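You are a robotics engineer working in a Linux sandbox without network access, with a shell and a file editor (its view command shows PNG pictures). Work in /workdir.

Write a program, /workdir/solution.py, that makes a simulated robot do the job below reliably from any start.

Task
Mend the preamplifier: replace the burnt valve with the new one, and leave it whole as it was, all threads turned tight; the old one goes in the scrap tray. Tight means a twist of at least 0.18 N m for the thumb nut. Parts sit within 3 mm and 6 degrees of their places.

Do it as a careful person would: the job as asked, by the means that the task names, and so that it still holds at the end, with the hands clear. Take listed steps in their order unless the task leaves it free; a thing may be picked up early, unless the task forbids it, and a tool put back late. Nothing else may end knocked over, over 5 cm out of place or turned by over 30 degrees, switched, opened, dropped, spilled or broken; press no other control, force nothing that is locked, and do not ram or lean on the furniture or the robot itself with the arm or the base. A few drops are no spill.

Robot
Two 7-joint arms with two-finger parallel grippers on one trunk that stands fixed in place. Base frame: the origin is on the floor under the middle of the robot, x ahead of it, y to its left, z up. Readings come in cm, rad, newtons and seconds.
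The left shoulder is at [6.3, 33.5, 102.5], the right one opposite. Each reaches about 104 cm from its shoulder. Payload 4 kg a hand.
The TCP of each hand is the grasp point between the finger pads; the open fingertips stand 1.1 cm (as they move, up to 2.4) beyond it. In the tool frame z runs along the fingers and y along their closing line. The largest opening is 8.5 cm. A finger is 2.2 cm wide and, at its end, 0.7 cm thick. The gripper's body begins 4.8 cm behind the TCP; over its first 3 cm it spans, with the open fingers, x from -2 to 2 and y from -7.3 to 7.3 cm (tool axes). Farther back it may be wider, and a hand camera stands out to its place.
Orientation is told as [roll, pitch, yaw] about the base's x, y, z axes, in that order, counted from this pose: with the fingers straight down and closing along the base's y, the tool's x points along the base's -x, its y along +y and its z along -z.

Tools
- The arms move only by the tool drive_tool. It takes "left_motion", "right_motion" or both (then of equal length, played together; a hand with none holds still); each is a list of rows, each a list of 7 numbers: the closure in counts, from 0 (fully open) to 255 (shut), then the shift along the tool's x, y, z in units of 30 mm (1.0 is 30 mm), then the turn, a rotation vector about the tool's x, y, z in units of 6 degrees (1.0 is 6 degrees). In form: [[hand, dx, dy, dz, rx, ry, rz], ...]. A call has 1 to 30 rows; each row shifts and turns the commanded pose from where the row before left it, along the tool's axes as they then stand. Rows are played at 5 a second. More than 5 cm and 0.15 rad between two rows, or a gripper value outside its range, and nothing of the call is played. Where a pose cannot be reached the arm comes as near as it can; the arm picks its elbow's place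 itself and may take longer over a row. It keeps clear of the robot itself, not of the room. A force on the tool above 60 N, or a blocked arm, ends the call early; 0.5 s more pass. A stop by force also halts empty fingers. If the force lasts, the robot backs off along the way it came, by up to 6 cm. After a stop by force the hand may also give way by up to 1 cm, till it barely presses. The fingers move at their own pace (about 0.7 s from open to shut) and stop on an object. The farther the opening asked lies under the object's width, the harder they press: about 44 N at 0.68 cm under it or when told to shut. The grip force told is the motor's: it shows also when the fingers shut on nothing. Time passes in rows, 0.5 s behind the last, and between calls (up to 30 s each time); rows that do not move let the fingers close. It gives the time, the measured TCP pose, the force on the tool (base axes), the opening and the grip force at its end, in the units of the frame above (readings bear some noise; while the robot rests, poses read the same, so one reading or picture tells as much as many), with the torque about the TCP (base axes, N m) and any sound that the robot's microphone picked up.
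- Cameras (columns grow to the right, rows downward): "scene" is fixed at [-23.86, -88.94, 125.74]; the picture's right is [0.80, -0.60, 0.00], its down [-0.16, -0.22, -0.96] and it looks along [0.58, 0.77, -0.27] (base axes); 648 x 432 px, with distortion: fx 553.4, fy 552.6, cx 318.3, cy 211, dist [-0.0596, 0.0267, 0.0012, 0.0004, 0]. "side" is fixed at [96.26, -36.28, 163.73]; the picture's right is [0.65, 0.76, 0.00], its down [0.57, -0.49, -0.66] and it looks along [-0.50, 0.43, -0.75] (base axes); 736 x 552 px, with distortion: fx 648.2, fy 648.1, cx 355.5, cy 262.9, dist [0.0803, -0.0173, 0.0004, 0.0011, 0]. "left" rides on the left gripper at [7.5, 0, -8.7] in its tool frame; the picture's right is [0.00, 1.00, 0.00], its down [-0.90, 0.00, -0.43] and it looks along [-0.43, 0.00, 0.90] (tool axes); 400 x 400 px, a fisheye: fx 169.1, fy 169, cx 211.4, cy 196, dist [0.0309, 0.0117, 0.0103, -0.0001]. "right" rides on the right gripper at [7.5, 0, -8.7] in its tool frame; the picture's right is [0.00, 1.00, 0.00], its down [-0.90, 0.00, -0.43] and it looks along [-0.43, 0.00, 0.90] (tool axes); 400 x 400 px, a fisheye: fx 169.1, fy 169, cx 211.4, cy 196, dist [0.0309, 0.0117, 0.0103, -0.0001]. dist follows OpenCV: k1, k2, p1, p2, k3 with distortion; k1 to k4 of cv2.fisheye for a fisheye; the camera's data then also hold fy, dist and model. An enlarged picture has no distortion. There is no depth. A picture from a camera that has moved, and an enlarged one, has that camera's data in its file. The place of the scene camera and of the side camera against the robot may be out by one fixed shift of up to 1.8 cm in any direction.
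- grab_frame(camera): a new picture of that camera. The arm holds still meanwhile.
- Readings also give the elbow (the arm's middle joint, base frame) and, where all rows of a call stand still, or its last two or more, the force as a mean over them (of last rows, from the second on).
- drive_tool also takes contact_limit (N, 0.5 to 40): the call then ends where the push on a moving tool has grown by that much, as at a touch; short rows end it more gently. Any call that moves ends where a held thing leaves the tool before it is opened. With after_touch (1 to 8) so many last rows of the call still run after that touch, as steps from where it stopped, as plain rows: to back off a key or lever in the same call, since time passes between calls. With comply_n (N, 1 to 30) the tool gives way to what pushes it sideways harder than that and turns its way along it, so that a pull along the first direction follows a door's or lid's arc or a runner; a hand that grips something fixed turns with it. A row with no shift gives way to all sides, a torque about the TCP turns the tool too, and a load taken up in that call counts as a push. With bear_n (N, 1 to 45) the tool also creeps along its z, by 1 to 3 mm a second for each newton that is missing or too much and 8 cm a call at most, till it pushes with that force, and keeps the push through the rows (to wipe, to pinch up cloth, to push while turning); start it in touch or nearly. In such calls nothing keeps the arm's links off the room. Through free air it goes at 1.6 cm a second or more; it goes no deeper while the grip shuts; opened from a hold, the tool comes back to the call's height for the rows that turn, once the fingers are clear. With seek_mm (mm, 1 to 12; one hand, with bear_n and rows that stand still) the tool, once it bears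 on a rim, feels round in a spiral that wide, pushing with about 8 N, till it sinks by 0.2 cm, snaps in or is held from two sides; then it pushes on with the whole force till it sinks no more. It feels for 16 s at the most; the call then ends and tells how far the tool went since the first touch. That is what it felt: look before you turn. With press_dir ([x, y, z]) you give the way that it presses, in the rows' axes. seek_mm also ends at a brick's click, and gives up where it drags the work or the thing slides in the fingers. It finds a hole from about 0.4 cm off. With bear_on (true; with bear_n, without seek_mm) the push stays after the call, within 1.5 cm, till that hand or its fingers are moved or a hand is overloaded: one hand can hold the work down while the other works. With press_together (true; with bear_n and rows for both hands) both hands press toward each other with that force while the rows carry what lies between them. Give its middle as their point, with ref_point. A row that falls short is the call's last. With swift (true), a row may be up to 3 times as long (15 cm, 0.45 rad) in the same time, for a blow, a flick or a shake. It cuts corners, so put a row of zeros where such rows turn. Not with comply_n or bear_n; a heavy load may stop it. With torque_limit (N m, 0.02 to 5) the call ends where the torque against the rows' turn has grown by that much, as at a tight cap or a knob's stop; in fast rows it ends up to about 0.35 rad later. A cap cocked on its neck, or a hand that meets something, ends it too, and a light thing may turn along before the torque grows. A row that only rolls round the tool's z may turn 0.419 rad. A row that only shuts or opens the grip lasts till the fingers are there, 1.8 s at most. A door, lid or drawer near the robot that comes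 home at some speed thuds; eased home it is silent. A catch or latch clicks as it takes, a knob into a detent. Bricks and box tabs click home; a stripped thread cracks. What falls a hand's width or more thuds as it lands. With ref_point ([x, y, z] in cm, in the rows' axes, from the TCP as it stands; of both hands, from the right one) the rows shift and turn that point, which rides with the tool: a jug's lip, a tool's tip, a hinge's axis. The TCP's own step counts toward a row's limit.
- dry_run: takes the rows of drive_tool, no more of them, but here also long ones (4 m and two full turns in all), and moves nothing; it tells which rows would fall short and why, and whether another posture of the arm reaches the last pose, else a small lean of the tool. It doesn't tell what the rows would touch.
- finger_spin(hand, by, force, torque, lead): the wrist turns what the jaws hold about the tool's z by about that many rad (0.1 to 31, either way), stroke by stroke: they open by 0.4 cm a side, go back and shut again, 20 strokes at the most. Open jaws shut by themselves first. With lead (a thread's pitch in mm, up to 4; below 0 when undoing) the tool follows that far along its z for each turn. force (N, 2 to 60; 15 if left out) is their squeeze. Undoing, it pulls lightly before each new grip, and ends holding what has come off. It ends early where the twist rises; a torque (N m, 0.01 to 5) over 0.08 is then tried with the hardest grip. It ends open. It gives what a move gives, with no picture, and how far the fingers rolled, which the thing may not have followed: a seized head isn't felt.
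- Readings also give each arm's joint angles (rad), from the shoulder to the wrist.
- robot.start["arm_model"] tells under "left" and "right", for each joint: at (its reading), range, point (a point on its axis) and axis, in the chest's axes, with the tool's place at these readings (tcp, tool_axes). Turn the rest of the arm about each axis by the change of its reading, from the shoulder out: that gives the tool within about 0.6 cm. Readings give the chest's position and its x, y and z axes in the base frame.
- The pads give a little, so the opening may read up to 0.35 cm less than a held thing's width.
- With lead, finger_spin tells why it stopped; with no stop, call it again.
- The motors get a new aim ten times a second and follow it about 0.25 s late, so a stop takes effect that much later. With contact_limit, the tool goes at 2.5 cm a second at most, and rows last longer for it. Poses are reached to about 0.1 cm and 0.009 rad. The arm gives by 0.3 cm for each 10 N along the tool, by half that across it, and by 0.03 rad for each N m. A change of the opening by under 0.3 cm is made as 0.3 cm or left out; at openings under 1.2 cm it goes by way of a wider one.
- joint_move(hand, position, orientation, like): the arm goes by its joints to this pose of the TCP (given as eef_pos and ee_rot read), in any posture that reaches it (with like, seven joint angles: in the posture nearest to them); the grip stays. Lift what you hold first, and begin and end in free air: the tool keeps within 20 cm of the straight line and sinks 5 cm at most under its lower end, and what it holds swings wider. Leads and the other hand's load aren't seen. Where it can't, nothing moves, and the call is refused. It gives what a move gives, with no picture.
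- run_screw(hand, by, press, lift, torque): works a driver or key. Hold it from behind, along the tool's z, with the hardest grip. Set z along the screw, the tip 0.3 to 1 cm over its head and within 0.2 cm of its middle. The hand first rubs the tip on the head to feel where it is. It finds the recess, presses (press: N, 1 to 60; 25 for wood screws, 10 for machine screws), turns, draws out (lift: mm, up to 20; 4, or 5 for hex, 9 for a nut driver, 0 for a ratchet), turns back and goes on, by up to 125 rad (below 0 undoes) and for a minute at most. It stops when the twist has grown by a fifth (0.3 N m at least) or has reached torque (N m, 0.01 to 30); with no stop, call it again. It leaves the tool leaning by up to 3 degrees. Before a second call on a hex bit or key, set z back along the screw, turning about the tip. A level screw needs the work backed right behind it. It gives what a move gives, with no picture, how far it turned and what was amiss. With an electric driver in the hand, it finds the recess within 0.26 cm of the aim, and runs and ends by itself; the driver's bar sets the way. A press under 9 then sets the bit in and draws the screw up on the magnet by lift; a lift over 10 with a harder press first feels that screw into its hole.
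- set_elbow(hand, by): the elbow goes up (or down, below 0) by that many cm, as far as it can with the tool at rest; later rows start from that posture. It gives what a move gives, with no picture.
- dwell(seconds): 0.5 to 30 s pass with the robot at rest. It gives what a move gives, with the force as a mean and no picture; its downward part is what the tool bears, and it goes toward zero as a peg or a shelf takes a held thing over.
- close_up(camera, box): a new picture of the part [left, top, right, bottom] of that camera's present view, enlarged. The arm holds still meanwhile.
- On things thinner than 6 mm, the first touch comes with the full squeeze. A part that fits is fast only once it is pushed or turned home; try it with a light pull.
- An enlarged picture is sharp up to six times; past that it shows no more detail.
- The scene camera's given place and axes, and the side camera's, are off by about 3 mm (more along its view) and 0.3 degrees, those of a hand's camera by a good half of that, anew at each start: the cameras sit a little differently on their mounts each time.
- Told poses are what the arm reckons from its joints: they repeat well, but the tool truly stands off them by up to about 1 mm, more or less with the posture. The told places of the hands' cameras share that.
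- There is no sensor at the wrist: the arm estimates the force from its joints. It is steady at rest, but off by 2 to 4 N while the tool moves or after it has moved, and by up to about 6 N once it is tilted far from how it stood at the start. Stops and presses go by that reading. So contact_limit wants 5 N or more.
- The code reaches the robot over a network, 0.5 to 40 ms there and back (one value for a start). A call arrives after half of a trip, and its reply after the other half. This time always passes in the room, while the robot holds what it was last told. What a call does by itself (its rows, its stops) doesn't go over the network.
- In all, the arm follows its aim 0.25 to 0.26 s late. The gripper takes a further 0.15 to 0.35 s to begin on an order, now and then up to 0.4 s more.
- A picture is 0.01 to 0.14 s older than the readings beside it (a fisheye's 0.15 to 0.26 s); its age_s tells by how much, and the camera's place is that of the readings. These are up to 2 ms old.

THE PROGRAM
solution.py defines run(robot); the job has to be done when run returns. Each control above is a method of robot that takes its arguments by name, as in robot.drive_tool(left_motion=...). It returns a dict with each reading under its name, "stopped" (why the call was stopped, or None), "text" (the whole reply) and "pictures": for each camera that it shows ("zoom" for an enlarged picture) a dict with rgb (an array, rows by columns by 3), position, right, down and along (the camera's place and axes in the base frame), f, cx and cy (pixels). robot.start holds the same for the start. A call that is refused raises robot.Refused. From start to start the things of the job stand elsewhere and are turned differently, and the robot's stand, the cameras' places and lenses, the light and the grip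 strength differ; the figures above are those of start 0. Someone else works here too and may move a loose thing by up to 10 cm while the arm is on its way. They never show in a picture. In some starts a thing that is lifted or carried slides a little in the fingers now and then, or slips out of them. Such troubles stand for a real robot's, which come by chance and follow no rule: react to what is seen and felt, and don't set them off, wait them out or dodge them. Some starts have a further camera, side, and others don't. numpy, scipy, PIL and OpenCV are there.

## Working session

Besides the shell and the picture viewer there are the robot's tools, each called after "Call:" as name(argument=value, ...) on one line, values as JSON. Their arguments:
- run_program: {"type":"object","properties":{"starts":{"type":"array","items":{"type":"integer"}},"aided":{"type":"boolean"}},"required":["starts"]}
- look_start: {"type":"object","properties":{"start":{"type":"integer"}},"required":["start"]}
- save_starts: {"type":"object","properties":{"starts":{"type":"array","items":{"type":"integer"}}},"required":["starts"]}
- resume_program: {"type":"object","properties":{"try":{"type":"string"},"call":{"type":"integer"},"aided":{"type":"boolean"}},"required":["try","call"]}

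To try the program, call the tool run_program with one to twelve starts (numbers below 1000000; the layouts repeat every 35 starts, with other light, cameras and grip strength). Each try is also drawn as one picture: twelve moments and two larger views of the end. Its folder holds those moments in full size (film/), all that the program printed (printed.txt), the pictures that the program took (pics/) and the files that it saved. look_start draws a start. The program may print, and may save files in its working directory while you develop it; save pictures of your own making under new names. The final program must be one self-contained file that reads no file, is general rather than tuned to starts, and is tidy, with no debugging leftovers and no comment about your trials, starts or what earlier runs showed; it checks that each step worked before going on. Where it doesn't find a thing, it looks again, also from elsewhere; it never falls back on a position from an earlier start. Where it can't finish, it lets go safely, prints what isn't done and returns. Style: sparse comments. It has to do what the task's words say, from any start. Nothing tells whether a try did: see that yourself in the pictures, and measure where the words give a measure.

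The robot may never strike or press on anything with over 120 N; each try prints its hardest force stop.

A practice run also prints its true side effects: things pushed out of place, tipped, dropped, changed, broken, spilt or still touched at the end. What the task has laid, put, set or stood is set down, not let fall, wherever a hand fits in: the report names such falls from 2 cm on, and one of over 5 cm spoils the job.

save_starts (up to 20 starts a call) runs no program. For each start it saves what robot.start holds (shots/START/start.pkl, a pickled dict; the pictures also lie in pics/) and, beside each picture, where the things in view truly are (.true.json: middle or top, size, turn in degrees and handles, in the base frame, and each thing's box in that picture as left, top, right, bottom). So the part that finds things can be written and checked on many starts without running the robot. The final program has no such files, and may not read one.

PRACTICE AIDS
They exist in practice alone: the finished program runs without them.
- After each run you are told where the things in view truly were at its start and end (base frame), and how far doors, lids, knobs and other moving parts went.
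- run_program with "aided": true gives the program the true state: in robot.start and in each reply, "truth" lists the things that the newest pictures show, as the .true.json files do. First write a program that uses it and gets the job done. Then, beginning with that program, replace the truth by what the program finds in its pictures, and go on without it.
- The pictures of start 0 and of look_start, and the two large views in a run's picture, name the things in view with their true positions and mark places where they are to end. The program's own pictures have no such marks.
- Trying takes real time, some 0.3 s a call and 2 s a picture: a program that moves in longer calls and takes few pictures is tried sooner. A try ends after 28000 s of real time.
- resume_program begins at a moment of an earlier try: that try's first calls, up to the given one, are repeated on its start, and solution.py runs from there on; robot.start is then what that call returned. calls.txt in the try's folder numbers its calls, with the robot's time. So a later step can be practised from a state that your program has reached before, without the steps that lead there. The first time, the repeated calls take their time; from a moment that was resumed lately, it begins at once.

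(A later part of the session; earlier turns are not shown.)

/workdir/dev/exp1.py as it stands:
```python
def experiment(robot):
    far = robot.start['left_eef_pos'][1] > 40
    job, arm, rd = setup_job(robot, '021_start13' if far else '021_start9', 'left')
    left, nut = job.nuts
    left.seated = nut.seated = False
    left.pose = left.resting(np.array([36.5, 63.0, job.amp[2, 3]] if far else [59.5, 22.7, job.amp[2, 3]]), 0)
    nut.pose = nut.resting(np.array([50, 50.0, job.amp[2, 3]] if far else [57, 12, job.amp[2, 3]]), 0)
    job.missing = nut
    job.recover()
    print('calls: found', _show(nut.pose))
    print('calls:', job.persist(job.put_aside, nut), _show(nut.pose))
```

```bash
cd /workdir && cat src/45_board.py src/50_bench.py
```

```text
def board_guesses(views):
    """Poses of the amplifier's frame at which the pictures show a blue mat with a gap in its middle."""
    xs, ys = np.arange(-20.0, 120), np.arange(-110.0, 110)
    grid = plane(np.eye(4), np.arange(-45.0, 46), np.arange(-45.0, 46))
    guesses = []
    for height in range(68, 88, 3):
        blue, red, seen = np.zeros((3, len(ys), len(xs)), np.float32)
        for view in views:
            rgb, visible = view.colours(plane(np.eye(4), xs, ys, height))
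            visible &= rgb.max(-1) > 12
            blue, red, seen = blue + blueness(rgb) * visible, red + redness(rgb) * visible, seen + visible
        blue, red = blue / (seen + 0.3), red / (seen + 0.3)
        for yaw in np.radians(np.arange(-180, 180, 4)):
            u, v, _ = np.moveaxis(apply(inv(shift(y=BOARD_Y)) @ yawed(-yaw), grid), -1, 0)
            inside = np.minimum(33 - abs(u), 9 - abs(v))
            mat = 1.0 * ((inside > 0) & (abs(u) > 13)) - 0.8 * ((inside < -1) & (inside > -5)) - 0.5 * (
                (abs(u) < 10) & (abs(v) < 6))
            tray = 1.0 * ((inside > 0) & (u > 18))
            score = sum(cv2.filter2D(image, -1, kernel, borderType=cv2.BORDER_CONSTANT)
                        for image, kernel in ((blue, mat), (red, tray)))
            score *= np.add.outer(ys * np.cos(yaw), -xs * np.sin(yaw)) > 0
            row, column = np.unravel_index(score.argmax(), score.shape)
            guesses.append((score.max(), shift(xs[column], ys[row], height) @ yawed(yaw)))
    return [T for _, T in sorted(guesses, key=lambda guess: -guess[0])[:3]]


class Part:
    """A loose part. `rise` is the TCP's height over its top in the grip, `home` its place in the amplifier,
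    `spots` are places for it on the mat, and `tilts` the angles at which it can come to rest."""

    def __init__(self, name, outline, size, rise=0.0, home=None, spots=(), tilts=(0,)):
        self.name, self.outline, self.size, self.rise = name, outline, size, rise
        self.home, self.spots, self.tilts = home, spots, tilts
        self.round, self.thin = size[0] == size[1], size[2] < 2
        self.opening = min(size[1] + (1.8 if size[1] < 5 else 3), FULL_OPENING)
        self.corners = block((-size[0] / 2, size[0] / 2), (-size[1] / 2, size[1] / 2), (-size[2], 0))
        self.seated, self.pose, self.in_hand = home is not None, None, None

    @property
    def lying(self):
        return self.pose[2, 2] < 0.9

    def resting(self, point, heading, tilt=0.0):
        T = yawed(heading) @ pitched(tilt)
        corners = apply(T, self.corners)
        return pose(point - (*corners.mean(0)[:2], corners[:, 2].min())) @ T

    def sightings(self, view, T, reach, spin, count=4):
        """Where a picture shows the part near T and at T's height: poses, shares and lines of sight."""
        frame = level(T)
        outline, span = moved(self.outline, inv(frame) @ T), np.array([reach, reach, 0, 0, 0, spin])
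        for found, share in matches(view, outline, frame, span, span + (0, 0, 0.4, 0, 0, 0), count):
            ray = (found[:3, 3] - view.eye) / (found[2, 3] - view.eye[2])
            yield shift(*ray * (T - found)[2, 3]) @ found @ inv(frame) @ T, share, ray


class Nut(Part):
    def __init__(self, side, x, spots):
        super().__init__(f'{side} nut', nut_outline, (2.6, 2.6, 1.6), 0.7, shift(x, 0, NUT_TOP), spots,
                         (0, 0.75, np.pi / 2, np.pi))
        self.corners = np.vstack([block((-r, r), (-r, r), [z]) for r, z in ((1.25, 0), (1.25, -1.1), (0.68, -1.6))])


class Bench:
    """What stands where, and the looking that keeps this up to date."""

    def __init__(self, robot):
        readings = dict(robot.start)
        self.arms = [Arm(robot, readings, side) for side in ('left', 'right')]
        self.arm = self.amp = self.board = self.burnt = self.missing = None
        left, right = ((-19.5, 1), (-28.5, 1)), ((17, -4.5), (25, 7.5), (31, 7.5))
        self.nuts = [Nut('left', -STUD_X, left + right), Nut('right', STUD_X, right + left)]
        self.cage = Part('cage', cage_outline, (21, 5.6, 8.95), -0.35, shift(z=CAGE_TOP), ((-24, -4.3), (-24, 7)))
        self.bar = Part('clamp bar', bar_outline, (19, 3.4, 0.8), 1.35, shift(z=BAR_TOP), ((-24, 7.4), (-24, 5.4), (-24, -5)))
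        *self.valves, self.new = [Part('valve', valve_outline, (2.8, 2.8, 7.8), -1.6, home, tilts=(0, np.pi / 2))
                                  for home in [shift(x, 0, VALVE_TOP) for x in SOCKET_X] + [None]]
        self.new.name = 'new valve'
        self.tray = Part('tray', tray_outline, (11.5, 8.5, 3.0))
        self.parts = [*self.nuts, self.cage, self.bar, *self.valves, self.new, self.tray]

    def place_amplifier(self, T):
        self.amp = T
        for part in self.parts:
            if part.seated:
                part.pose = T @ part.home

    def stud(self, nut):
        return self.amp @ shift(nut.home[0, 3], 0, STUD_TOP)

    def amplifier_outline(self):
        boxes = [((-10.3, 5, 4), (-2.2, 9.4, 9.2)), ((1.6, 5.5, 4), (4.4, 8.3, 9)), ((6.1, 5.5, 4), (8.9, 8.3, 9)),
                 ((-8.8, -1.5, 4), (8.8, 1.5, VALVE_TOP))]
        pieces = [moved(nut_outline, nut.home) if nut.seated else moved(stud_outline, inv(self.amp) @ self.stud(nut))
                  for nut in self.nuts]
        for cover in [part for part in (self.cage, self.bar) if part.seated][:1]:
            pieces.append(moved(cover.outline, cover.home))
            boxes.append(apply(cover.home, cover.corners)[[0, -1]] + ((-0.2,), (0.2,)))
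        return joined(behind(chassis_outline, boxes), *pieces)

    def obstacles(self, but):
        """Upright boxes, each as the pose of its top and its half sizes; beside the board, room is left for others."""
        boxes = [(self.amp @ shift(x, y, z), half) for x, y, z, *half in (
            (0, 2.5, DECK_TOP, 12, 7.5), (5.25, -5.6, 3, 3.2, 0.7), (-6.25, 7.2, 9.3, 4.1, 2.2), (5.25, 6.9, 9, 3.7, 1.5),
            (-STUD_X, 0, STUD_TOP, 0.6, 0.6), (STUD_X, 0, STUD_TOP, 0.6, 0.6))]
        boxes += [(self.board @ shift(x, y, z), half) for x, y, z, *half in (
            (17.5, 6.4, 1.4, 2, 2), (0, 33.5, 7, 80, 20), (-59, 12, 30, 20, 20))]
        boxes += [(self.tray.pose @ shift(s * x, s * y), half)
                  for x, y, *half in ((5.6, 0, 0.15, 4.25), (0, 4.1, 5.75, 0.15)) for s in (-1, 1)]
        for part in self.parts:
            if part not in (but, self.tray):
                corners = apply(inv(level(part.pose)) @ part.pose, part.corners)
                low, high = corners.min(0), corners.max(0)
                boxes.append((level(part.pose) @ shift(*(low + high)[:2] / 2, high[2]), (high - low)[:2] / 2))
        return np.array([inv(T) for T, _ in boxes]), np.array([(*half, 0) for _, half in boxes])

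    @staticmethod
    def beyond(points, obstacles):
        """How far each point lies outside each box, along the box's axes."""
        frames, halves = obstacles
        local = points.reshape(-1, 3) @ frames[:, :3, :3].transpose(0, 2, 1) + frames[:, None, :3, 3]
        local[..., :2] = abs(local[..., :2])
        return local - halves[:, None]

    def clearance(self, points, obstacles):
        return self.beyond(points, obstacles).max(2).min()

    def grounded(self, points, obstacles):
        """The points, moved up or down onto whatever is there."""
        beyond = self.beyond(points * (1, 1, 0), obstacles)
        tops = np.where(beyond[..., :2].max(2) < 0, -beyond[..., 2], self.amp[2, 3]).max(0)
        return points * (1, 1, 0) + tops.reshape(*points.shape[:-1], 1) * UP

    def raised(self, T, part=None, grip=None):
        """T, lifted till the hand and its load pass over everything on the board."""
        points = hand_points(3.0)
        part = part or (self.arm and self.arm.load)
        if part:
            points = np.vstack([points, apply(part.in_hand if grip is None else inv(grip), part.corners)])
        return lifted(T, max(0, self.amp[2, 3] + NUT_TOP + 1.6 - apply(T, points)[:, 2].min()))

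    def rise(self):
        self.arm.go(self.raised(self.arm.pose))

    def overhead(self, T):
        return self.arm.within_reach(lifted(T, self.amp[2, 3] + 37 - T[2, 3]))

    @staticmethod
    def rest_pose(arm):
        place = arm.shoulder + (44, 6 * np.sign(arm.shoulder[1]), 13)
        return pose(place) @ hand(-np.sign(arm.shoulder[1]))

    def retire(self):
        if self.arm:
            self.rise()
            self.arm.go(self.overhead(self.arm.pose))
            self.arm.swing(self.rest_pose(self.arm))
            self.arm = None

    def travel(self, arm, T):
        """Take a hand to T by way of the free air over the board."""
        if arm is not self.arm:
            self.retire()
            self.arm = arm
            arm.go(self.overhead(T))
        if np.hypot(*(T - arm.pose)[:2, 3]) > 1.5 or gap(T, arm.pose)[1] > 0.12:
            self.rise()
            arm.go(self.raised(T))
        (arm.go if self.raised(T)[2, 3] < T[2, 3] + 0.5 else arm.ease)(T)

    def nearest_arm(self, point):
        return min(self.arms, key=lambda arm: (not arm.calibrated, np.linalg.norm(point - arm.shoulder)))

    @staticmethod
    def viewpoint(arm, point, height, turned=0.0, lean=0.0):
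        return arm.within_reach(pose(point + UP * height) @ hand(arm.outward(point) + turned, lean))

    def camera_over(self, arm, T, point):
        """Take a hand, turned like T, to where its camera is over a point, but not past the board's left end."""
        T = self.raised(T)
        T = shift(*(point - (T @ arm.mount)[:3, 3])[:2]) @ T
        T = shift(*self.amp[:3, 0] * max(0, -30 - (inv(self.amp) @ T)[0, 3])) @ T
        self.travel(arm, arm.within_reach(T, 72))

    def find_amplifier(self):
        """Find the board in whole pictures, then the amplifier from near by."""
        views = [arm.look() for arm in self.arms] + [self.arms[0].look('scene')]
        for arm in self.arms:
            arm.swing(self.rest_pose(arm))
        self.arm = None
        for guess in board_guesses(views):
            self.place_amplifier(guess)
            arm = self.nearest_arm(guess[:3, 3])
            self.travel(arm, self.viewpoint(arm, guess[:3, 3], 29, np.sign(-arm.shoulder[1])))
            if self.fit_amplifier((3, 3, 2, 0, 0, 0.1)):
                return
        raise Trouble('the amplifier was not found')

    def fit_amplifier(self, span):
        outline = self.amplifier_outline()
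        T, share = matches(self.arm.close_up(outline, self.amp, span[0]), outline, self.amp, span)[0]
        if share > 0.55:
            self.place_amplifier(T)
        return share > 0.55

    def sight_amplifier(self):
        if not (self.fit_amplifier((1, 1, 0.01, 0, 0, 0.03)) or self.fit_amplifier((11, 11, 0.01, 0, 0, 0.5))):
            raise Trouble('the amplifier is not in sight')

    def calibrate(self, arm):
        """Work out how the hand's camera sits on its mount, from the nuts as seen from several sides."""
        seen = []
        for turned, lean, height in ((-2.1, 0, 22), (-0.7, 0.35, 22), (0, 0, 27), (0.7, -0.35, 22), (2.1, 0, 22)):
            self.travel(arm, self.viewpoint(arm, self.amp[:3, 3], height, turned, lean))
            for k, nut in enumerate(self.nuts):
                view = arm.close_up(nut_outline, nut.pose)
                T, share, _ = next(nut.sightings(view, nut.pose, 0.9, 0))
                if share > 0.5:
                    seen.append((view.picture, k, view.project(T[:3, 3])))

        def misses(x):
            places = x[6:].reshape(2, 3)
            angles = [(View(picture, x[:6]).project(places[k]) - pixel) / picture['f'] for picture, k, pixel in seen]
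            return np.r_[np.ravel(angles) / 0.0015, x[:3] / 0.15, x[3:6] / 0.0025]

        guess = np.concatenate([np.zeros(6)] + [nut.pose[:3, 3] for nut in self.nuts])
        fit = least_squares(misses, guess, loss='soft_l1', x_scale='jac')
        left, right = fit.x[6:].reshape(2, 3)
        if len(seen) < 6 or np.median(abs(fit.fun)) > 1.5 or abs(np.linalg.norm(right - left) - 2 * STUD_X) > 0.25:
            raise Trouble('the nuts were not seen well')
        arm.error, arm.calibrated = fit.x[:6], True
        self.place_amplifier(pose((left + right) / 2 - NUT_TOP * UP) @ yawed(np.arctan2(*(right - left)[1::-1])))

    def survey(self):
        if not (self.arm and self.fit_amplifier((3, 3, 2, 0, 0, 0.1))):
            self.find_amplifier()
        middle = self.amp[:3, 3]
        for arm in sorted(self.arms, key=lambda arm: arm is not self.arm):
            if not arm.calibrated and np.hypot(*(middle - arm.shoulder)[:2]) < 84:
                self.calibrate(arm)
        self.board = self.amp
        self.new.pose, self.tray.pose = self.board @ shift(17.5, 6.4, 7.9), self.board @ shift(27.2, -1.6, 3.0)

    def sight(self, part, reach=1.0, need=0.55):
        """Look for a part near its last place; gives the line of sight if it is there."""
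        view = self.arm.close_up(part.outline, part.pose, reach + 0.3)
        spin = 0 if part.round and abs(part.pose[2, 2]) > 0.9 else reach / (2 if part.thin and part.round else 10)
        T, share, ray = next(part.sightings(view, part.pose, reach, spin))
        if share > need:
            part.pose = T
            return ray
        return None

    def locate(self, arm, part, grip):
        """Look at a part from straight above and on the hand's way to it; tells whether it is near its last place."""
        before, sights = part.pose, []
        tool = before @ grip
        self.camera_over(arm, tool if tool[2, 2] < -0.9 else self.viewpoint(arm, before[:3, 3], 5), before[:3, 3])
        arm.jaws(part.opening)
        while (ray := self.sight(part)) is not None:
            if gap(before, part.pose)[0] > 0.9:
                return False
            sights.append((part.pose[:3, 3], ray))
            if len(sights) == 2:
                (first, steep), (second, slant) = sights
                climb = (first - second) @ (slant - steep) / (np.sum((slant - steep) ** 2) + 0.01)
                part.pose = shift(*climb * slant[:2], climb * (abs(climb) > 0.2)) @ part.pose
                return abs(climb) < 0.7
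            self.travel(arm, lifted(part.pose @ grip, max(3.4 - part.rise, 2.5)))
        self.hunt(part)
        return False

    def spots_near(self, nut, middle):
        """Places round a point where something of a nut's size stands out, the likeliest first."""
        x = apply(inv(self.board), middle)[0]
        points = plane(self.board, x + np.arange(-20, 20, 0.25), np.arange(-16, 16, 0.25))
        points = self.grounded(points, self.obstacles(nut))
        rgb, visible = self.arm.look().colours(points + UP)
        score = spottiness(rgb, 9) * visible / (1 + (np.linalg.norm((points - middle)[..., :2], axis=2) / 10) ** 2)
        for other in {*self.nuts, self.new} - {nut}:
            score *= np.linalg.norm((points - other.pose[:3, 3])[..., :2], axis=2) > 2
        peaks = (score == maximum_filter(score, 15)) & (score > 0.05)
        return points[peaks][np.argsort(-score[peaks])]

    def nut_sightings(self, nut, middle):
        """Poses of a nut near a point, from close looks at whatever stands out there."""
        for spot in self.spots_near(nut, middle)[:3]:
            self.camera_over(self.arm, self.viewpoint(self.arm, spot, 5), spot)
            view, found = self.arm.close_up(nut_outline, nut.resting(spot, 0), 2.0), []
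            for tilt in nut.tilts:
                T, share, _ = next(nut.sightings(view, nut.resting(spot, 0, tilt), 2.0, np.pi * (0 < tilt < np.pi), 8))
                found.append((share * np.sqrt(len(nut_outline(apply(inv(T), view.eye)))), share, T))
            _, share, T = max(found, key=lambda sighting: sighting[0])
            if share > 0.72:
                yield T

    def wide_sightings(self, part, middle):
        """Poses at which a part's outline fits round a point, the best first."""
        view = self.arm.close_up(part.outline, shift(*middle[:2], self.amp[2, 3] + part.size[2]), 13)
        tops, found = [0.0], []
        if np.hypot(*(middle - self.amp[:3, 3])[:2]) < 18 and part is not self.tray:
            tops += [DECK_TOP, VALVE_TOP]
        for top, tilt in itertools.product(tops, part.tilts):
            T = part.resting(middle * (1, 1, 0) + UP * (self.amp[2, 3] + top), yaw_of(part.pose), tilt)
            for spin in (np.pi * (tilt > 0),) if part.round else (0.2, np.pi / 2):
                found += part.sightings(view, T, 13, spin, 8)
        return [T for T, share, _ in sorted(found, key=lambda sighting: -sighting[1])[:8] if share > 0.5]

    def hunt(self, part):
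        """Search for a part round its last place, from several sides, and then all along the board."""
        last, obstacles = part.pose, self.obstacles(part)
        if part.seated:
            self.camera_over(self.arm, self.viewpoint(self.arm, self.amp[:3, 3], 20), self.amp[:3, 3])
            self.sight_amplifier()
            if self.sight(part) is not None:
                return
        sightings = self.nut_sightings if part in self.nuts else self.wide_sightings
        spots = [last[:3, 3]] * 2 + [apply(self.board, (x, -2, 0)) for x in (-28, -14, 0, 14, 28, 44)]
        for spot, turned in zip(spots, itertools.cycle((-1.0, 1.0))):
            arm = self.arm if self.arm.load else self.nearest_arm(spot)
            self.camera_over(arm, self.viewpoint(arm, spot * (1, 1, 0), self.amp[2, 3] + 20, turned), spot)
            for T in sightings(part, spot):
                part.pose = T
                taken = part.round and self.clearance(apply(T, part.corners.mean(0)), obstacles) < 0
                if not taken and self.sight(part, need=0.65) is not None:
                    part.seated = False
                    return
            part.pose = last
        raise Trouble(f'the {part.name} was not found')

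    def sight_load(self):
        """Measure how the load sits in the fingers, which may have let it slide."""
        arm, part = self.arm, self.arm.load
        outline = moved(part.outline, part.in_hand)
        view = arm.close_up(outline, arm.pose, 0.8, of_load=True)
        T, share = matches(view, outline, arm.pose, (1, 0.15, 1, 0, 0.2, 0), (0.08, 0.12, 0.4, 0.004, 0.08, 0.004))[0]
        if share > 0.45:
            part.in_hand = inv(arm.pose) @ T @ part.in_hand

    def sight_target(self, outline, T):
        """The exact place of a stud or a socket."""
        view = self.arm.close_up(outline, T, 0.5)
        found, share = matches(view, outline, T, (0.2, 0.2, 0, 0, 0, 0), (0.15, 0.15, 0.01, 0, 0, 0))[0]
        return found if share > 0.5 else T

    def find_burnt_valve(self):
        """The burnt valve's top is milky; a sound one's is a mirror and full of contrast."""
        arm = self.nearest_arm(self.amp[:3, 3])
        for turned in (1.0, -1.0, 0.0):
            self.travel(arm, self.viewpoint(arm, self.amp[:3, 3], 21, turned * np.sign(-arm.shoulder[1])))
            self.sight_amplifier()
            view = arm.close_up(lambda eye: rectangle(12, 3, VALVE_TOP), self.amp)
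            contrasts = []
            for valve in self.valves:
                disc = plane(valve.pose, *[np.linspace(-0.7, 0.7, 25)] * 2, -1.2)
                low, high = np.percentile(view.colours(disc)[0].sum(-1) + 10, (15, 85))
                contrasts.append(np.log(high / low))
            first, second, _ = np.argsort(contrasts)
            if contrasts[first] < 0.65 * contrasts[second]:
                self.burnt = self.valves[first]
                self.burnt.name, self.burnt.outline, self.new.home = 'burnt valve', burnt_outline, self.burnt.home
                return
        raise Trouble('no valve looks burnt')

    def sight_tray(self, T):
        self.camera_over(self.arm, T, self.tray.pose[:3, 3])
        if self.sight(self.tray, 2.0) is None:
            self.hunt(self.tray)

    def tray_is_filled(self):
        self.sight_tray(self.viewpoint(self.arm, self.tray.pose[:3, 3], 15))
        view = self.arm.close_up(tray_outline, self.tray.pose)
        rgb, visible = view.colours(plane(self.tray.pose, np.linspace(-4.5, 4.5, 40), np.linspace(-3, 3, 30), -1.5))
        return redness(rgb)[visible].mean() < 0.85
```

```bash
cd /workdir && cat src/60_job.py
```

```text
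class Job(Bench):
    def nut_grips(self, nut, T):
        """Grips on the head of a nut at T, however it lies, with the fingertips down to the ground."""
        axis, head = T[:3, 2], apply(T, (0, 0, -0.55))
        height = head[2] - apply(T, nut.corners)[:, 2].min()
        for angle, lean in itertools.product(HEADINGS, (0,) if nut.seated else (0, 0.4, -0.4, 0.7, -0.7, 0.87)):
            depth, aside = height, 0
            if lean:
                depth = 0.15 if abs(lean) > 0.5 else 0.6
                aside = max(1.1 * abs(np.sin(lean)) + depth * np.cos(lean) + 0.12 - height, 0) / np.sin(lean)
            tool = hand(0, lean) @ shift(aside, 0, depth - finger_length(2.5))
            frame = pose(head) @ yawed(angle + (yaw_of(self.amp) if abs(axis[2]) > 0.9 else np.arctan2(axis[1], axis[0])))
            if axis[2] > 0.9:
                yield frame @ shift(z=0.55), shift(z=-0.55) @ tool, 15 * abs(lean)
            elif axis[2] > -0.9:
                yield T, inv(T) @ frame @ tool, abs(lean) + 15 * (abs(np.sin(angle)) > 0.1)
            else:
                for flip in (pitched(np.pi), pitched(np.pi) @ yawed(np.pi)):
                    yield frame @ flip @ shift(z=0.55), inv(flip @ shift(z=0.55)) @ tool, abs(lean)

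    def can_be_raised(self, nut, T, obstacles):
        """Whether a hand can take a nut that lies at T, leaning the way that is needed to turn it further up."""
        return any(self.cost(arm, nut, start, grip, obstacles) < np.inf
                   for start, grip, extra in self.nut_grips(nut, T) for arm in self.arms
                   if arm.calibrated and extra < 2 and np.arccos(-grip[2, 2]) < 0.78 * np.arccos(T[2, 2]))

    def grips(self, part):
        """Ways to hold a part: its pose, the tool's pose in its frame, and a cost."""
        if part in self.nuts:
            yield from self.nut_grips(part, part.pose)
        elif part.lying:
            for angle, lean in itertools.product((0, np.pi), (0, 0.4, -0.4, 0.7, -0.7, 0.85, -0.85)):
                tool = pose(apply(part.pose, (0, 0, -2.6)) + 1.1 * UP) @ hand(yaw_of(part.pose) + angle, lean)
                yield part.pose, inv(part.pose) @ tool, abs(lean)
        else:
            for lean, angle in itertools.product(LEANS, HEADINGS if part.round else (0, np.pi)):
                rise = part.rise + part.thin * (1.1 * abs(np.sin(lean)) - 2.3 * (1 - np.cos(lean)))
                if part.round:
                    start = pose(part.pose[:3, 3]) @ yawed(yaw_of(self.amp) + angle)
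                    yield start, shift(z=rise) @ hand(0, lean), 15 * abs(lean)
                else:
                    yield part.pose, shift(z=rise) @ hand(angle, lean), 15 * abs(lean)

    def cost(self, arm, part, T, grip, obstacles):
        tool = T @ grip
        strain = arm.strain(tool)
        if strain == np.inf:
            return strain
        points = apply(lifted(tool, 0.3 * part.thin), hand_points(part.opening))
        if points[:, 2].min() < min(self.amp[2, 3], *apply(T, part.corners)[:, 2]):
            return np.inf
        room = self.clearance(points, obstacles)
        if room < 0.1:
            return np.inf
        return strain + arm.strain(self.raised(tool, part, grip)) + 3 * max(1.2 - room, 0)

    def best_place(self, arm, part, start, grip, places):
        obstacles = self.obstacles(part)
        best = np.inf, None
        for T, cost in sorted(places(start), key=lambda place: place[1]):
            if cost < best[0]:
                best = min(best, (cost + self.cost(arm, part, T, grip, obstacles), T), key=lambda option: option[0])
        return best

    def plan(self, part, places):
        """The arm and the grip that serve best both where the part is and where it is to go."""
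        obstacles, best = self.obstacles(part), (np.inf,)
        options = [(extra + (arm is not self.arm) + self.cost(arm, part, start, grip, obstacles), arm, start, grip)
                   for arm in self.arms if arm.calibrated for start, grip, extra in self.grips(part)]
        for cost, arm, start, grip in sorted(options, key=lambda option: option[0]):
            if cost < best[0]:
                cost += self.best_place(arm, part, start, grip, places)[0]
                best = min(best, (cost, arm, start, grip), key=lambda option: option[0])
        if best[0] == np.inf:
            raise Trouble(f'no hand can get at the {part.name}')
        return best[1:]

    def parking(self, part):
        """Free places on the mat. A nut that cannot be righted at one go may be laid down there part of the way."""
        obstacles, found = self.obstacles(part), []
        tilts = part.tilts if part in self.nuts and part.lying else (0,)
        for rank, spot in enumerate(part.spots):
            T = self.board @ shift(*spot)
            if self.clearance(plane(T, *(np.linspace(-s / 2, s / 2, 15) for s in part.size[:2])), obstacles) > 0.5:
                for angle, tilt in itertools.product(HEADINGS if part.round else (0,), tilts):
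                    place = part.resting(T[:3, 3], yaw_of(T) + angle, tilt)
                    dead_end = tilt > 0 and not self.can_be_raised(part, place, obstacles)
                    found.append((place, 2 * rank + 30 * tilt + 20 * dead_end))
        return lambda start: found

    def homing(self, part):
        def places(start):
            home = self.amp @ part.home
            if part in self.nuts:
                return [(home @ yawed(angle), 0) for angle in HEADINGS]
            if part.round:
                return [(pose(home[:3, 3]) @ yawed(yaw_of(start) + angle), 6 * (angle > 0)) for angle in HEADINGS]
            return [(home, 0)]
        return places

    def scrapping(self, start):
        """Poses of a valve that lies on the tray's floor, or leans far over with its pins on it."""
        floor = self.tray.pose @ shift(z=-2.6)
        return [(floor @ yawed(angle) @ shift(x, 0, z) @ pitched(-lean) @ shift(z=7.8),
                 20 * max(0.87 - lean, 0) + 2 * abs(np.sin(angle)))
                for x, z, lean in ((3.9, 1.5, np.pi / 2), (3.3, 0.6, 0.87), (3.3, 0.55, 0.75), (3.3, 0.45, 0.6), (3.3, 0.35, 0.45))
                for angle in np.add.outer((0, np.pi), (0, 0.3, -0.3, 0.6, -0.6)).flat]

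    def reach_for(self, part, places, lift=0.0):
        """Put open fingers round a part, looking at it on the way and feeling for the ground beside a thin one."""
        for _ in range(5):
            arm, part.pose, grip = self.plan(part, places)
            if self.locate(arm, part, grip):
                T = lifted(part.pose @ grip, lift)
                arm.go(at_height(T, arm.pose))
                if part.thin and not part.seated:
                    arm.ease(lifted(T, 0.7))
                    if arm.feel(lifted(T, -0.5)):
                        T = lifted(at_height(T, arm.pose), 0.3)
                    arm.go(T)
                else:
                    arm.ease(T)
                arm.settle(T)
                return arm
        raise Trouble(f'the {part.name} is not where it was')

    @staticmethod
    def grasp(arm, part):
        arm.jaws(0)
        if not (1.0 if part.lying else part.size[1] - 0.45) < arm.width < part.size[1] + 0.3:
            raise Trouble(f'the fingers missed the {part.name}')
        part.in_hand = inv(arm.pose) @ part.pose
        part.in_hand[1, 3] = 0
        arm.load, part.seated = part, False

    def take(self, part, places):
        if not (self.arm and self.arm.load):
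            self.grasp(self.reach_for(part, places), part)
            self.arm.go(lifted(self.arm.pose, 3.0), step=0.4)
        self.rise()

    def bring(self, part, places):
        """Carry the load over the best of its places, and give that place."""
        arm = self.arm
        cost, goal = self.best_place(arm, part, arm.pose @ part.in_hand, inv(part.in_hand), places)
        if cost == np.inf:
            raise Trouble(f'there is no place for the {part.name}')
        self.travel(arm, self.raised(goal @ inv(part.in_hand)))
        self.sight_load()
        return goal

    def height_over(self, goal):
        return (self.arm.pose @ self.arm.load.in_hand - goal)[2, 3]

    def hover(self, goal, height):
        """Hold the load exactly that high over its goal."""
        arm = self.arm
        self.travel(arm, lifted(goal @ inv(arm.load.in_hand), height))
        self.sight_load()
        T = lifted(goal @ inv(arm.load.in_hand), height)
        arm.go(T)
        arm.settle(T)

    def touch_down(self, goal, leeway):
        """Lower the load till it bears; tells whether it came within `leeway` of its goal."""
        for _ in range(2):
            self.arm.feel(lifted(self.arm.pose, -0.7 - self.height_over(goal)))
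            if self.height_over(goal) < leeway:
                return True
        return False

    def let_go(self):
        arm, part = self.arm, self.arm.load
        part.pose, arm.load = arm.pose @ part.in_hand, None
        arm.jaws(part.opening)

    def set_down(self, part, places):
        goal, turned_over = self.bring(part, places), part.lying
        self.hover(goal, 1.5)
        if not self.touch_down(goal, 0.5):
            part.spots = part.spots[1:] + part.spots[:1]
            raise Trouble(f'something lies under the {part.name}')
        self.let_go()
        part.pose = goal
        self.rise()
        if turned_over or self.sight(part) is None:
            self.hunt(part)

    def insert(self, part, goal, entry, leeway):
        """Lower the load into its place from `entry` above it, and feel for the hole if it meets a rim."""
        for _ in range(2):
            self.hover(goal, entry)
            if self.touch_down(goal, leeway):
                return
            self.arm.press(8, seek_mm=4)
            if self.touch_down(goal, leeway):
                return
            self.arm.go(lifted(self.arm.pose, entry - self.height_over(goal)))
        raise Trouble(f'the {part.name} does not go into its place')

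    def look_past_load(self, goal, aside):
        """Look at the amplifier with the load held beside its place."""
        self.camera_over(self.arm, goal @ inv(self.arm.load.in_hand), goal[:3, 3] + aside)
        self.sight_amplifier()

    def sits_well(self, part):
        part.seated, part.pose = True, self.amp @ part.home
        arm, part.pose, grip = self.plan(part, self.homing(part))
        return self.locate(arm, part, grip) and gap(part.pose, self.amp @ part.home)[0] < 0.35

    def undone(self, nut):
        """How far a nut has come up its thread."""
        return nut.pose[2, 3] - self.amp[2, 3] - NUT_TOP

    def spin(self, nut, way, **options):
        """One bout of strokes on a nut that is on its stud; gives why it stopped."""
        if way > 0:
            arm = self.reach_for(nut, self.homing(nut), 0.4)
        else:
            arm = self.reach_for(nut, self.parking(nut), max(0.4 - self.undone(nut), 0))
        if not nut.seated:
            raise Trouble(f'the {nut.name} is off its stud')
        reply = arm.call('finger_spin', hand=arm.side, by=31 * way, lead=way * 10 * PITCH, **options)
        height, turns = self.undone(nut), reply.get('fingers rolled', 0) / (2 * np.pi)
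        nut.pose = lifted(nut.pose, np.clip(height - PITCH * turns, 0, THREAD) - height)
        return reply['stopped'] or ''

    def unscrew(self, nut):
        """Undo a nut till a light pull takes it off. Once it is loose, a rising twist hints at the thread's end."""
        stopped = ''
        for _ in range(10):
            loose = self.undone(nut) > 0.05 and not stopped
            stopped = self.spin(nut, -1, force=25, **({'torque': 0.07} if loose else {}))
            if stopped or self.undone(nut) > THREAD - 0.1:
                on_stud, nut.pose = nut.pose, lifted(nut.pose, 0.45 * ('come off' in stopped))
                self.grasp(self.arm, nut)
                if not self.arm.feel(lifted(self.arm.pose, 1.2), 0.1, 8.0):
                    return
                self.arm.load, nut.seated, nut.pose = None, True, on_stud
            self.arm.jaws(nut.opening)
        raise Trouble(f'the {nut.name} does not come off')

    def put_aside(self, part):
        if part in self.nuts and part.seated:
            self.unscrew(part)
        for _ in range(6):
            self.take(part, self.parking(part))
            self.set_down(part, self.parking(part))
            if not part.lying:
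                return
        raise Trouble(f'the {part.name} does not stand upright')

    def scrap_valve(self):
        valve = self.burnt
        if valve.seated or self.arm.load or not self.tray_is_filled():
            self.take(valve, self.scrapping)
            arm = self.arm
            self.sight_tray(arm.pose)
            goal, tray = self.bring(valve, self.scrapping), self.tray.pose
            self.hover(goal, 3.5)
            if self.sight(self.tray, need=0.35) is None or gap(tray, self.tray.pose)[0] > 0.6:
                raise Trouble('the tray is not where it was')
            if not self.touch_down(goal, 0.8):
                raise Trouble('the burnt valve does not reach the floor of the tray')
            self.let_go()
            arm.go(arm.pose @ shift(z=-4), step=1.0)
            valve.pose = self.tray.pose @ shift(3.9, 0, -1.1) @ pitched(np.pi / 2)
            if not self.tray_is_filled():
                raise Trouble('the burnt valve is not in the tray')

    def plug_valve(self):
        valve, places = self.new, self.homing(self.new)
        self.take(valve, places)
        arm = self.arm
        goal = self.bring(valve, places)
        self.look_past_load(goal, 1.5 * goal[:3, 0])
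        socket = self.sight_target(socket_outline, self.amp @ valve.home @ shift(z=SOCKET_TOP - VALVE_TOP))
        goal = pose(socket[:3, 3] + UP * (VALVE_TOP - SOCKET_TOP), goal[:3, :3])
        self.insert(valve, goal, 2.0, 0.75)
        if 'snap' not in str(arm.press(28).get('heard')) and not arm.feel(lifted(arm.pose, 1.5), limit=8.0):
            raise Trouble('the new valve is not fast in its socket')
        self.let_go()
        if not self.sits_well(valve):
            raise Trouble('the new valve does not sit in its socket')

    def refit(self, part):
        places = self.homing(part)
        self.take(part, places)
        self.look_past_load(self.amp @ part.home, -9 * self.amp[:3, 1])
        left, right = (self.sight_target(stud_outline, self.stud(nut))[:3, 3] for nut in self.nuts)
        self.place_amplifier(shift(*(left + right)[:2] / 2, self.amp[2, 3]) @ yawed(np.arctan2(*(right - left)[1::-1])))
        self.insert(part, self.bring(part, places), STUD_TOP - part.home[2, 3] + 1.4, 0.4)
        self.let_go()
        if not self.sits_well(part):
            raise Trouble(f'the {part.name} does not sit in its place')

    def start_nut(self, nut):
        if nut.lying:
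            self.put_aside(nut)
        places = self.homing(nut)
        self.take(nut, places)
        goal = self.bring(nut, places)
        self.look_past_load(goal, 1.5 * goal[:3, 0])
        stud = self.sight_target(stud_outline, self.stud(nut))
        goal = pose(stud[:3, 3] + UP * (NUT_TOP + THREAD - STUD_TOP), goal[:3, :3])
        self.insert(nut, goal, 1.6, 0.4)
        self.let_go()
        nut.seated, nut.pose = True, goal

    def fasten(self, nut):
        """Screw a nut down till two bouts in a row end at the torque, and it is seen to sit on the cage."""
        if not nut.seated:
            self.start_nut(nut)
        stops = 0
        for _ in range(9):
            stopped = self.spin(nut, 1, force=20, torque=TIGHT)
            stops = stops + 1 if 'twist' in stopped or 'too hard' in stopped else 0
            self.arm.jaws(nut.opening)
            if stops >= 2 and self.sits_well(nut):
                return
        self.unscrew(nut)
        raise Trouble(f'the {nut.name} does not screw down')

    def recover(self):
        """Take stock after a trouble: open empty fingers, rise, and find a load that fell."""
        arm = self.arm
        if not arm:
            return
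        arm.call('dwell', seconds=1.0)
        if arm.lost_load:
            part = self.missing = arm.load
            self.let_go()
            spot, home = self.grounded(part.pose[:3, 3], self.obstacles(part)), self.amp @ part.home
            part.seated = np.hypot(*(spot - home[:3, 3])[:2]) < 1.5
            part.pose = home if part.seated else part.resting(spot, yaw_of(part.pose))
        elif not arm.load:
            arm.jaws(min(max(arm.width + 1, 4.6), FULL_OPENING))
        self.rise()
        if self.missing and not (self.missing is self.burnt and self.tray_is_filled()):
            self.hunt(self.missing)
        self.missing = None

    def persist(self, step, *arguments):
        for attempt in range(8):
            try:
                if attempt:
                    self.recover()
                step(*arguments)
                return True
            except Trouble as trouble:
                print(f'Trouble: {trouble}.')
        return False

    def stand_down(self):
        """Put down what is still held, on the mat, and take the hands away."""
        self.missing = None
        if self.arm and self.arm.load:
            arm, part = self.arm, self.arm.load
            start = arm.pose @ part.in_hand
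            spot = self.board @ shift(*(part.spots[0] if part.spots else (17.5, 6.4)), part.size[2])
            self.travel(arm, self.raised(pose(spot[:3, 3], start[:3, :3]) @ inv(part.in_hand)))
            self.touch_down(spot, 0.5)
            self.let_go()
        self.retire()

    def steps(self):
        yield 'find the amplifier', self.survey
        for part in (*self.nuts, self.cage, self.bar):
            yield f'take off the {part.name}', self.put_aside, part
        yield 'find the burnt valve', self.find_burnt_valve
        yield 'put the burnt valve in the tray', self.scrap_valve
        yield 'plug in the new valve', self.plug_valve
        for part in (self.bar, self.cage):
            yield f'put back the {part.name}', self.refit, part
        for nut in self.nuts:
            yield f'screw on the {nut.name}', self.fasten, nut


def run(robot):
    job = Job(robot)
    steps = list(job.steps())
    while steps and job.persist(*steps[0][1:]):
        print(f'Done: {steps.pop(0)[0]}.')
    if steps:
        print('Not done:', '; '.join(step[0] for step in steps))
    if not job.persist(job.stand_down):
        print('Not done: take the hands away.')
```

```bash
cd /workdir && cat dev/hook.py dev/exp0.py exp.sh dev/ed.py; cat dev/lib.py; ls dev runs
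```

```text
# ---- development only ----
import pickle as _pk, os as _os, traceback as _tb, time as _time
_REPLAY = None
_LIMIT = 9e99
_FAULTS = {}
_log, _sheet, _G = [], [], {'truth': None, 'n': 0, 'job': None}
_print = print
def print(*a):
    line = ' '.join(map(str, a))
    with open('log.txt', 'a') as f: f.write(line + '\n')
    if line.startswith(('Trouble', 'Not done', 'Traceback', 'calls')): _print(line)
def _show(T): return '%s y%.2f t%.1f,%.1f' % (np.round(T[:3, 3], 2).tolist(), np.degrees(yaw_of(T)), *np.degrees(T[:2, 2]))
def _pack(r):
    r = dict(r)
    if r.get('pictures'): r['pictures'] = {k: {**p, 'rgb': cv2.imencode('.png', p['rgb'])[1]} for k, p in r['pictures'].items()}
    return r
def _unpack(r):
    r = dict(r)
    if r.get('pictures'): r['pictures'] = {k: {**p, 'rgb': cv2.imdecode(p['rgb'], 1)} for k, p in r['pictures'].items()}
    return r
class _Rec:
    def __init__(s, robot):
        s.robot, s.Refused, s.old = robot, robot.Refused, []
        s.start = robot.start
        if _REPLAY:
            s.old = _pk.load(open(_REPLAY[0], 'rb'))[:_REPLAY[1] + 1]; s.start = _unpack(s.old[0][2])
        _log.append(('start', {}, _pack(s.start))); _G['truth'] = s.start.get('truth')
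    def fault(s, name, k):
        """Open the fingers on the way, now and then, to practise the recovery."""
        job = _G['job']; arm = job and job.arm
        if not (_FAULTS and name == 'drive_tool' and arm and arm.load) or len(k) > 1: return
        key = [a for a in _FAULTS if a in arm.load.name]; rows = k[arm.side + '_motion']
        rng = _G.setdefault('rng', np.random.default_rng(int(1000 * abs(s.start['left_eef_pos'][0] + 7 * s.start['right_eef_pos'][1])) + _FAULTS.get('seed', 0)))
        if not key or len(rows) < 4 or _G.get(arm.load.name, 0) >= _FAULTS[key[0]][1] or rng.random() > _FAULTS[key[0]][0] * len(rows) / 20: return
        _G[arm.load.name] = _G.get(arm.load.name, 0) + 1; i = int(rng.integers(1, len(rows)))
        wide = int(255 * (1 - arm.load.opening / FULL_OPENING))
        s.robot.drive_tool(**{arm.side + '_motion': rows[:i] + [[wide, *row[1:]] for row in rows[i:i + 3]]})
        r = s.robot.drive_tool(**{arm.side + '_motion': [[255] + [0] * 6] * 3})
        print('Trouble INJECTED', arm.load.name, 'at', np.round(apply(inv(job.amp), r[arm.side + '_eef_pos']), 1))
        return {**r, 'stopped': 'injected drop'}
    def __getattr__(s, name):
        def call(**k):
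            n = _G['n'] = len(_log)
            if _time.time() > _LIMIT: raise SystemError('dev time limit')
            if n < len(s.old):
                if s.old[n][0] != name: print('!! replay differs', n, name, s.old[n][0])
                r = _unpack(s.old[n][2])
            else:
                r = s.fault(name, k) or getattr(s.robot, name)(**k)
            _log.append((name, k, _pack(r)))
            if r.get('truth'): _G['truth'] = r['truth']
            h = k.get('hand') or ('left' if 'left_motion' in k else 'right' if 'right_motion' in k else None)
            if h:
                o = {a: b for a, b in k.items() if a in ('contact_limit', 'bear_n', 'seek_mm', 'by')}
                print('   #%d %s %s n%d %s p%s w%.2f F%s q%s' % (n, h[0], name[:5], len(k.get(h + '_motion', [])), o or '', r[h + '_eef_pos'], r[h + '_gripper_width'], r[h + '_force'], np.round(r[h + '_joint angles'], 1).tolist()),
                      *['%s=%s' % (a, r[a]) for a in ('stopped', 'heard', 'fingers rolled') if r.get(a)])
            return r
        return call
_matches = matches
def matches(v, outline, T, span, slack=None, count=4):
    m = _matches(v, outline, T, span, slack, count)
    import sys
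    who = sys._getframe(1).f_code.co_name; F, share = m[0]
    if who == 'sightings':
        fr = sys._getframe(2)
        while fr.f_code.co_name.startswith('<'): fr = fr.f_back
        who = fr.f_code.co_name + ':' + fr.f_back.f_code.co_name
    job = _G['job']; P = F @ job.arm.load.in_hand if who == 'sight_load' else F
    near = ''
    ts = [t for t in (_G['truth'] or []) if 'foot_top_z' in t]
    if who in ('fit_amplifier', 'sight_target'):
        ts = [t for t in ts if t['name'] == 'preamplifier chassis']
        if ts:
            A = shift(*ts[0]['centre'][:2], ts[0]['foot_top_z'][0]) @ yawed(np.radians(ts[0]['yaw'])) @ shift(y=-1.9)
            near = 'inA ' + _show(inv(A) @ P)
    elif ts:
        t = min(ts, key=lambda t: np.linalg.norm(np.r_[t['centre'][:2], t['foot_top_z'][1]] - P[:3, 3]))
        near = '%s err%s tilt%s' % (t['name'], np.round(P[:3, 3] - np.r_[t['centre'][:2], t['foot_top_z'][1]], 2).tolist(), t['tilt'])
    print('  fit #%d %s %s share %s moved %s | %s' % (_G['n'], who, _show(P), [round(float(s), 2) for _, s in m[:3]], _show(inv(T) @ F), near))
    im = v.rgb[..., ::-1].copy(); mk = v.mask(); im[mk < .5] = im[mk < .5] // 2 + np.uint8((60, 0, 60))
    for p in trace(v, outline, F)[0]:
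        if np.abs(p).max() < 5000: cv2.circle(im, (int(p[0] * 16), int(p[1] * 16)), 12, (0, 255, 0), -1, cv2.LINE_AA, 4)
    cv2.putText(im, '%d %s %.2f' % (_G['n'], who, share), (3, 16), 0, .6, (0, 255, 255), 1)
    cv2.imwrite('fit_%04d%s.jpg' % (_G['n'], ('_%d' % len(_sheet)) * who.endswith('hunt')), im, [cv2.IMWRITE_JPEG_QUALITY, 92])
    _sheet.append(dict(n=_G['n'], who=who, error=job.arm.error if job.arm else None, cover=v.cover, T=T, F=F, P=P, share=share, span=span, slack=slack,
                       load=job.arm and job.arm.load and job.arm.load.name, in_hand=job.arm and job.arm.load and job.arm.load.in_hand, tool=job.arm and job.arm.pose))
    return m
_init = Bench.__init__
def _i(self, robot): _G['job'] = self; _init(self, robot)
Bench.__init__ = _i
_cal = Bench.calibrate
def _c(self, arm): _cal(self, arm); print('  CAL', arm.side, np.round(arm.error[:3], 3), np.round(arm.error[3:], 4), _show(self.amp))
Bench.calibrate = _c
_loc = Bench.locate
def _l(self, arm, part, grip):
    b = part.pose; r = _loc(self, arm, part, grip)
    ts = [t for t in (_G['truth'] or []) if 'foot_top_z' in t]; e = ''
    if ts:
        t = min(ts, key=lambda t: np.linalg.norm(np.r_[t['centre'][:2], t['foot_top_z'][1]] - part.pose[:3, 3]))
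        e = '%s err%s' % (t['name'], np.round(part.pose[:3, 3] - np.r_[t['centre'][:2], t['foot_top_z'][1]], 2).tolist())
    print('  LOC #%d' % _G['n'], part.name, r, _show(part.pose), 'by', np.round((part.pose - b)[:3, 3], 2).tolist(), e); return r
Bench.locate = _l
_run = run
def run(robot):
    t = _time.time(); rec = _Rec(robot)
    try: _run(rec)
    except Exception: print(_tb.format_exc())
    _pk.dump(_log, open('log.pkl', 'wb')); _pk.dump(_sheet, open('fits.pkl', 'wb'))
    print('calls', len(_log), 'real', round(_time.time() - t), 'began', _time.strftime('%H:%M:%S', _time.gmtime(t)))

import pickle, re
def setup_job(robot, name, side):
    """A Job in the state of an earlier try, as far as its calibration goes."""
    class R: pass
    st = _unpack(pickle.load(open('/workdir/runs/%s/log.pkl' % name, 'rb'))[0][2])
    now = robot.start; rec = _Rec(robot); rec.start = st
    job = Job(rec); rd = job.arms[0].readings; rd.update({k: v for k, v in now.items() if k != 'pictures'})
    for l in open('/workdir/runs/%s/log.txt' % name):
        if l.startswith('  CAL'):
            x = [float(v) for v in re.findall(r'-?\d+\.\d*(?:e-?\d+)?', l)]
            arm = job.arms[l.split()[1] == 'right']; arm.error, arm.calibrated = np.array(x[:6]), True
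            job.place_amplifier(shift(*x[6:9]) @ yawed(np.radians(x[9])))
    job.board = job.amp
    job.new.pose, job.tray.pose = job.board @ shift(17.5, 6.4, 7.9), job.board @ shift(27.2, -1.6, 3.0)
    job.arm = job.arms[side == 'right']
    return job, job.arm, rd
def finish():
    _pk.dump(_log, open('log.pkl', 'wb')); _pk.dump(_sheet, open('fits.pkl', 'wb'))
def run(robot):
    try: experiment(robot)
    except Exception: print(_tb.format_exc())
    finish()
#!/bin/bash
cd /workdir; cat src/*.py dev/hook.py dev/exp0.py dev/exp1.py > solution.py; python -m py_compile solution.py
def sub(path, a, b):
    s = open(path).read()
    assert s.count(a) == 1, (path, a, s.count(a))
    open(path, 'w').write(s.replace(a, b))
def between(path, a, b, new):
    s = open(path).read()
    assert s.count(a) == 1, (path, a, s.count(a))
    i = s.index(a); j = s.index(b, i) if b else len(s)
    open(path, 'w').write(s[:i] + new + s[j:])
B, J, A, S, F, V, Z, D = ['/workdir/src/%s.py' % n for n in '50_bench 60_job 40_arm 30_shapes 35_fit 20_view 10_base 45_board'.split()]
import pickle,sys,glob,time
for _f in sorted(glob.glob('/workdir/src/*.py')): exec(compile(open(_f).read(),_f,'exec'))
def overlay(view,outline,T,label='',size=500):
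    s=size/view.rgb.shape[1]
    im=cv2.resize(view.rgb[...,::-1],None,fx=s,fy=s,interpolation=cv2.INTER_CUBIC)
    m=cv2.resize(view.mask(),im.shape[1::-1])
    im[(m>.2)&(m<.8)]=(255,0,255)
    if outline is not None:
        for p in (trace(view,outline,T)[0]+.5)*s-.5:
            if np.abs(p).max()<5000: cv2.circle(im,(int(p[0]*16),int(p[1]*16)),16,(0,255,0),-1,cv2.LINE_AA,4)
    cv2.putText(im,label,(3,14),0,.5,(0,255,255),1)
    out=np.zeros((size,size,3),np.uint8); out[:im.shape[0]]=im[:size]
    return out
def sheet(ims,cols=3,name='v/m.png'):
    ims=list(ims)
    while len(ims)%cols: ims.append(ims[0]*0)
    cv2.imwrite(name,np.vstack([np.hstack(ims[i:i+cols]) for i in range(0,len(ims),cols)]))
def show(T): return '%s yaw %.2f tilt %.2f,%.2f'%(np.round(T[:3,3],3),np.degrees(yaw_of(T)),*np.degrees(T[:2,2]))
def unpack(p): return {**p,'rgb':cv2.imdecode(p['rgb'],1)}
class Run:
    def __init__(s,name):
        s.log=pickle.load(open(f'/workdir/runs/{name}/log.pkl','rb')); s.fits=pickle.load(open(f'/workdir/runs/{name}/fits.pkl','rb')); s.by={f['n']:f for f in s.fits}
    def view(s,n,error=None):
        f=s.by[n]; p=list(s.log[n][2]['pictures'].values())[0]
        return View(unpack(p),f['error'] if error is None else error,f['cover'])
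    def truth(s,n,name): return [t for t in s.log[n][2].get('truth') or [] if t['name']==name and 'centre' in t]
def score(v,edges,T,blur=1.0):
    px,nr,_=trace(v,lambda e:edges,T)
    return np.log1p(v.edge_strength(px[None],nr[None,:,::-1]*(1,-1),blur)/.03).mean()
def peaks(xs,ys,k=3):
    ys=np.array(ys); i=[j for j in range(1,len(ys)-1) if ys[j]>ys[j-1] and ys[j]>=ys[j+1]]; i.sort(key=lambda j:-ys[j])
    return ' '.join('%.2f(%.1f)'%(xs[j],ys[j]) for j in i[:k])
dev:
arm.py
base0.py
e1.py
ed.py
ev.py
exp0.py
exp1.py
hook.py
kin.py
lg.py
lib.py
mont.py
pr.py
rect.py
slips.py
t1.py
t10.py
t11.py
t12.py
t13.py
t14.py
t15.py
t16.py
t17.py
t18.py
t2.py
t3.py
t4.py
t5.py
t6.py
t7.py
t8.py
t9.py
tr.py

runs:
002_start1
004_start4
005_start0
006_start0
007_start0
008_start0
009_start0
010_start0
012_start0
013_start0
014_start0
015_start0
016_start0
017_start0
018_start0
019_start0
020_start0
020_start12
020_start18
020_start25
020_start3
020_start32
021_start1
021_start10
021_start11
021_start13
021_start14
021_start2
021_start4
021_start5
021_start6
021_start7
021_start8
021_start9
022_start1
023_start1
024_start9
025_start9
026_start9
027_start13
028_start9
029_start13
030_start1
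030_start15
030_start16
030_start17
030_start19
030_start22
030_start24
030_start27
030_start29
030_start31
030_start34
030_start4
```

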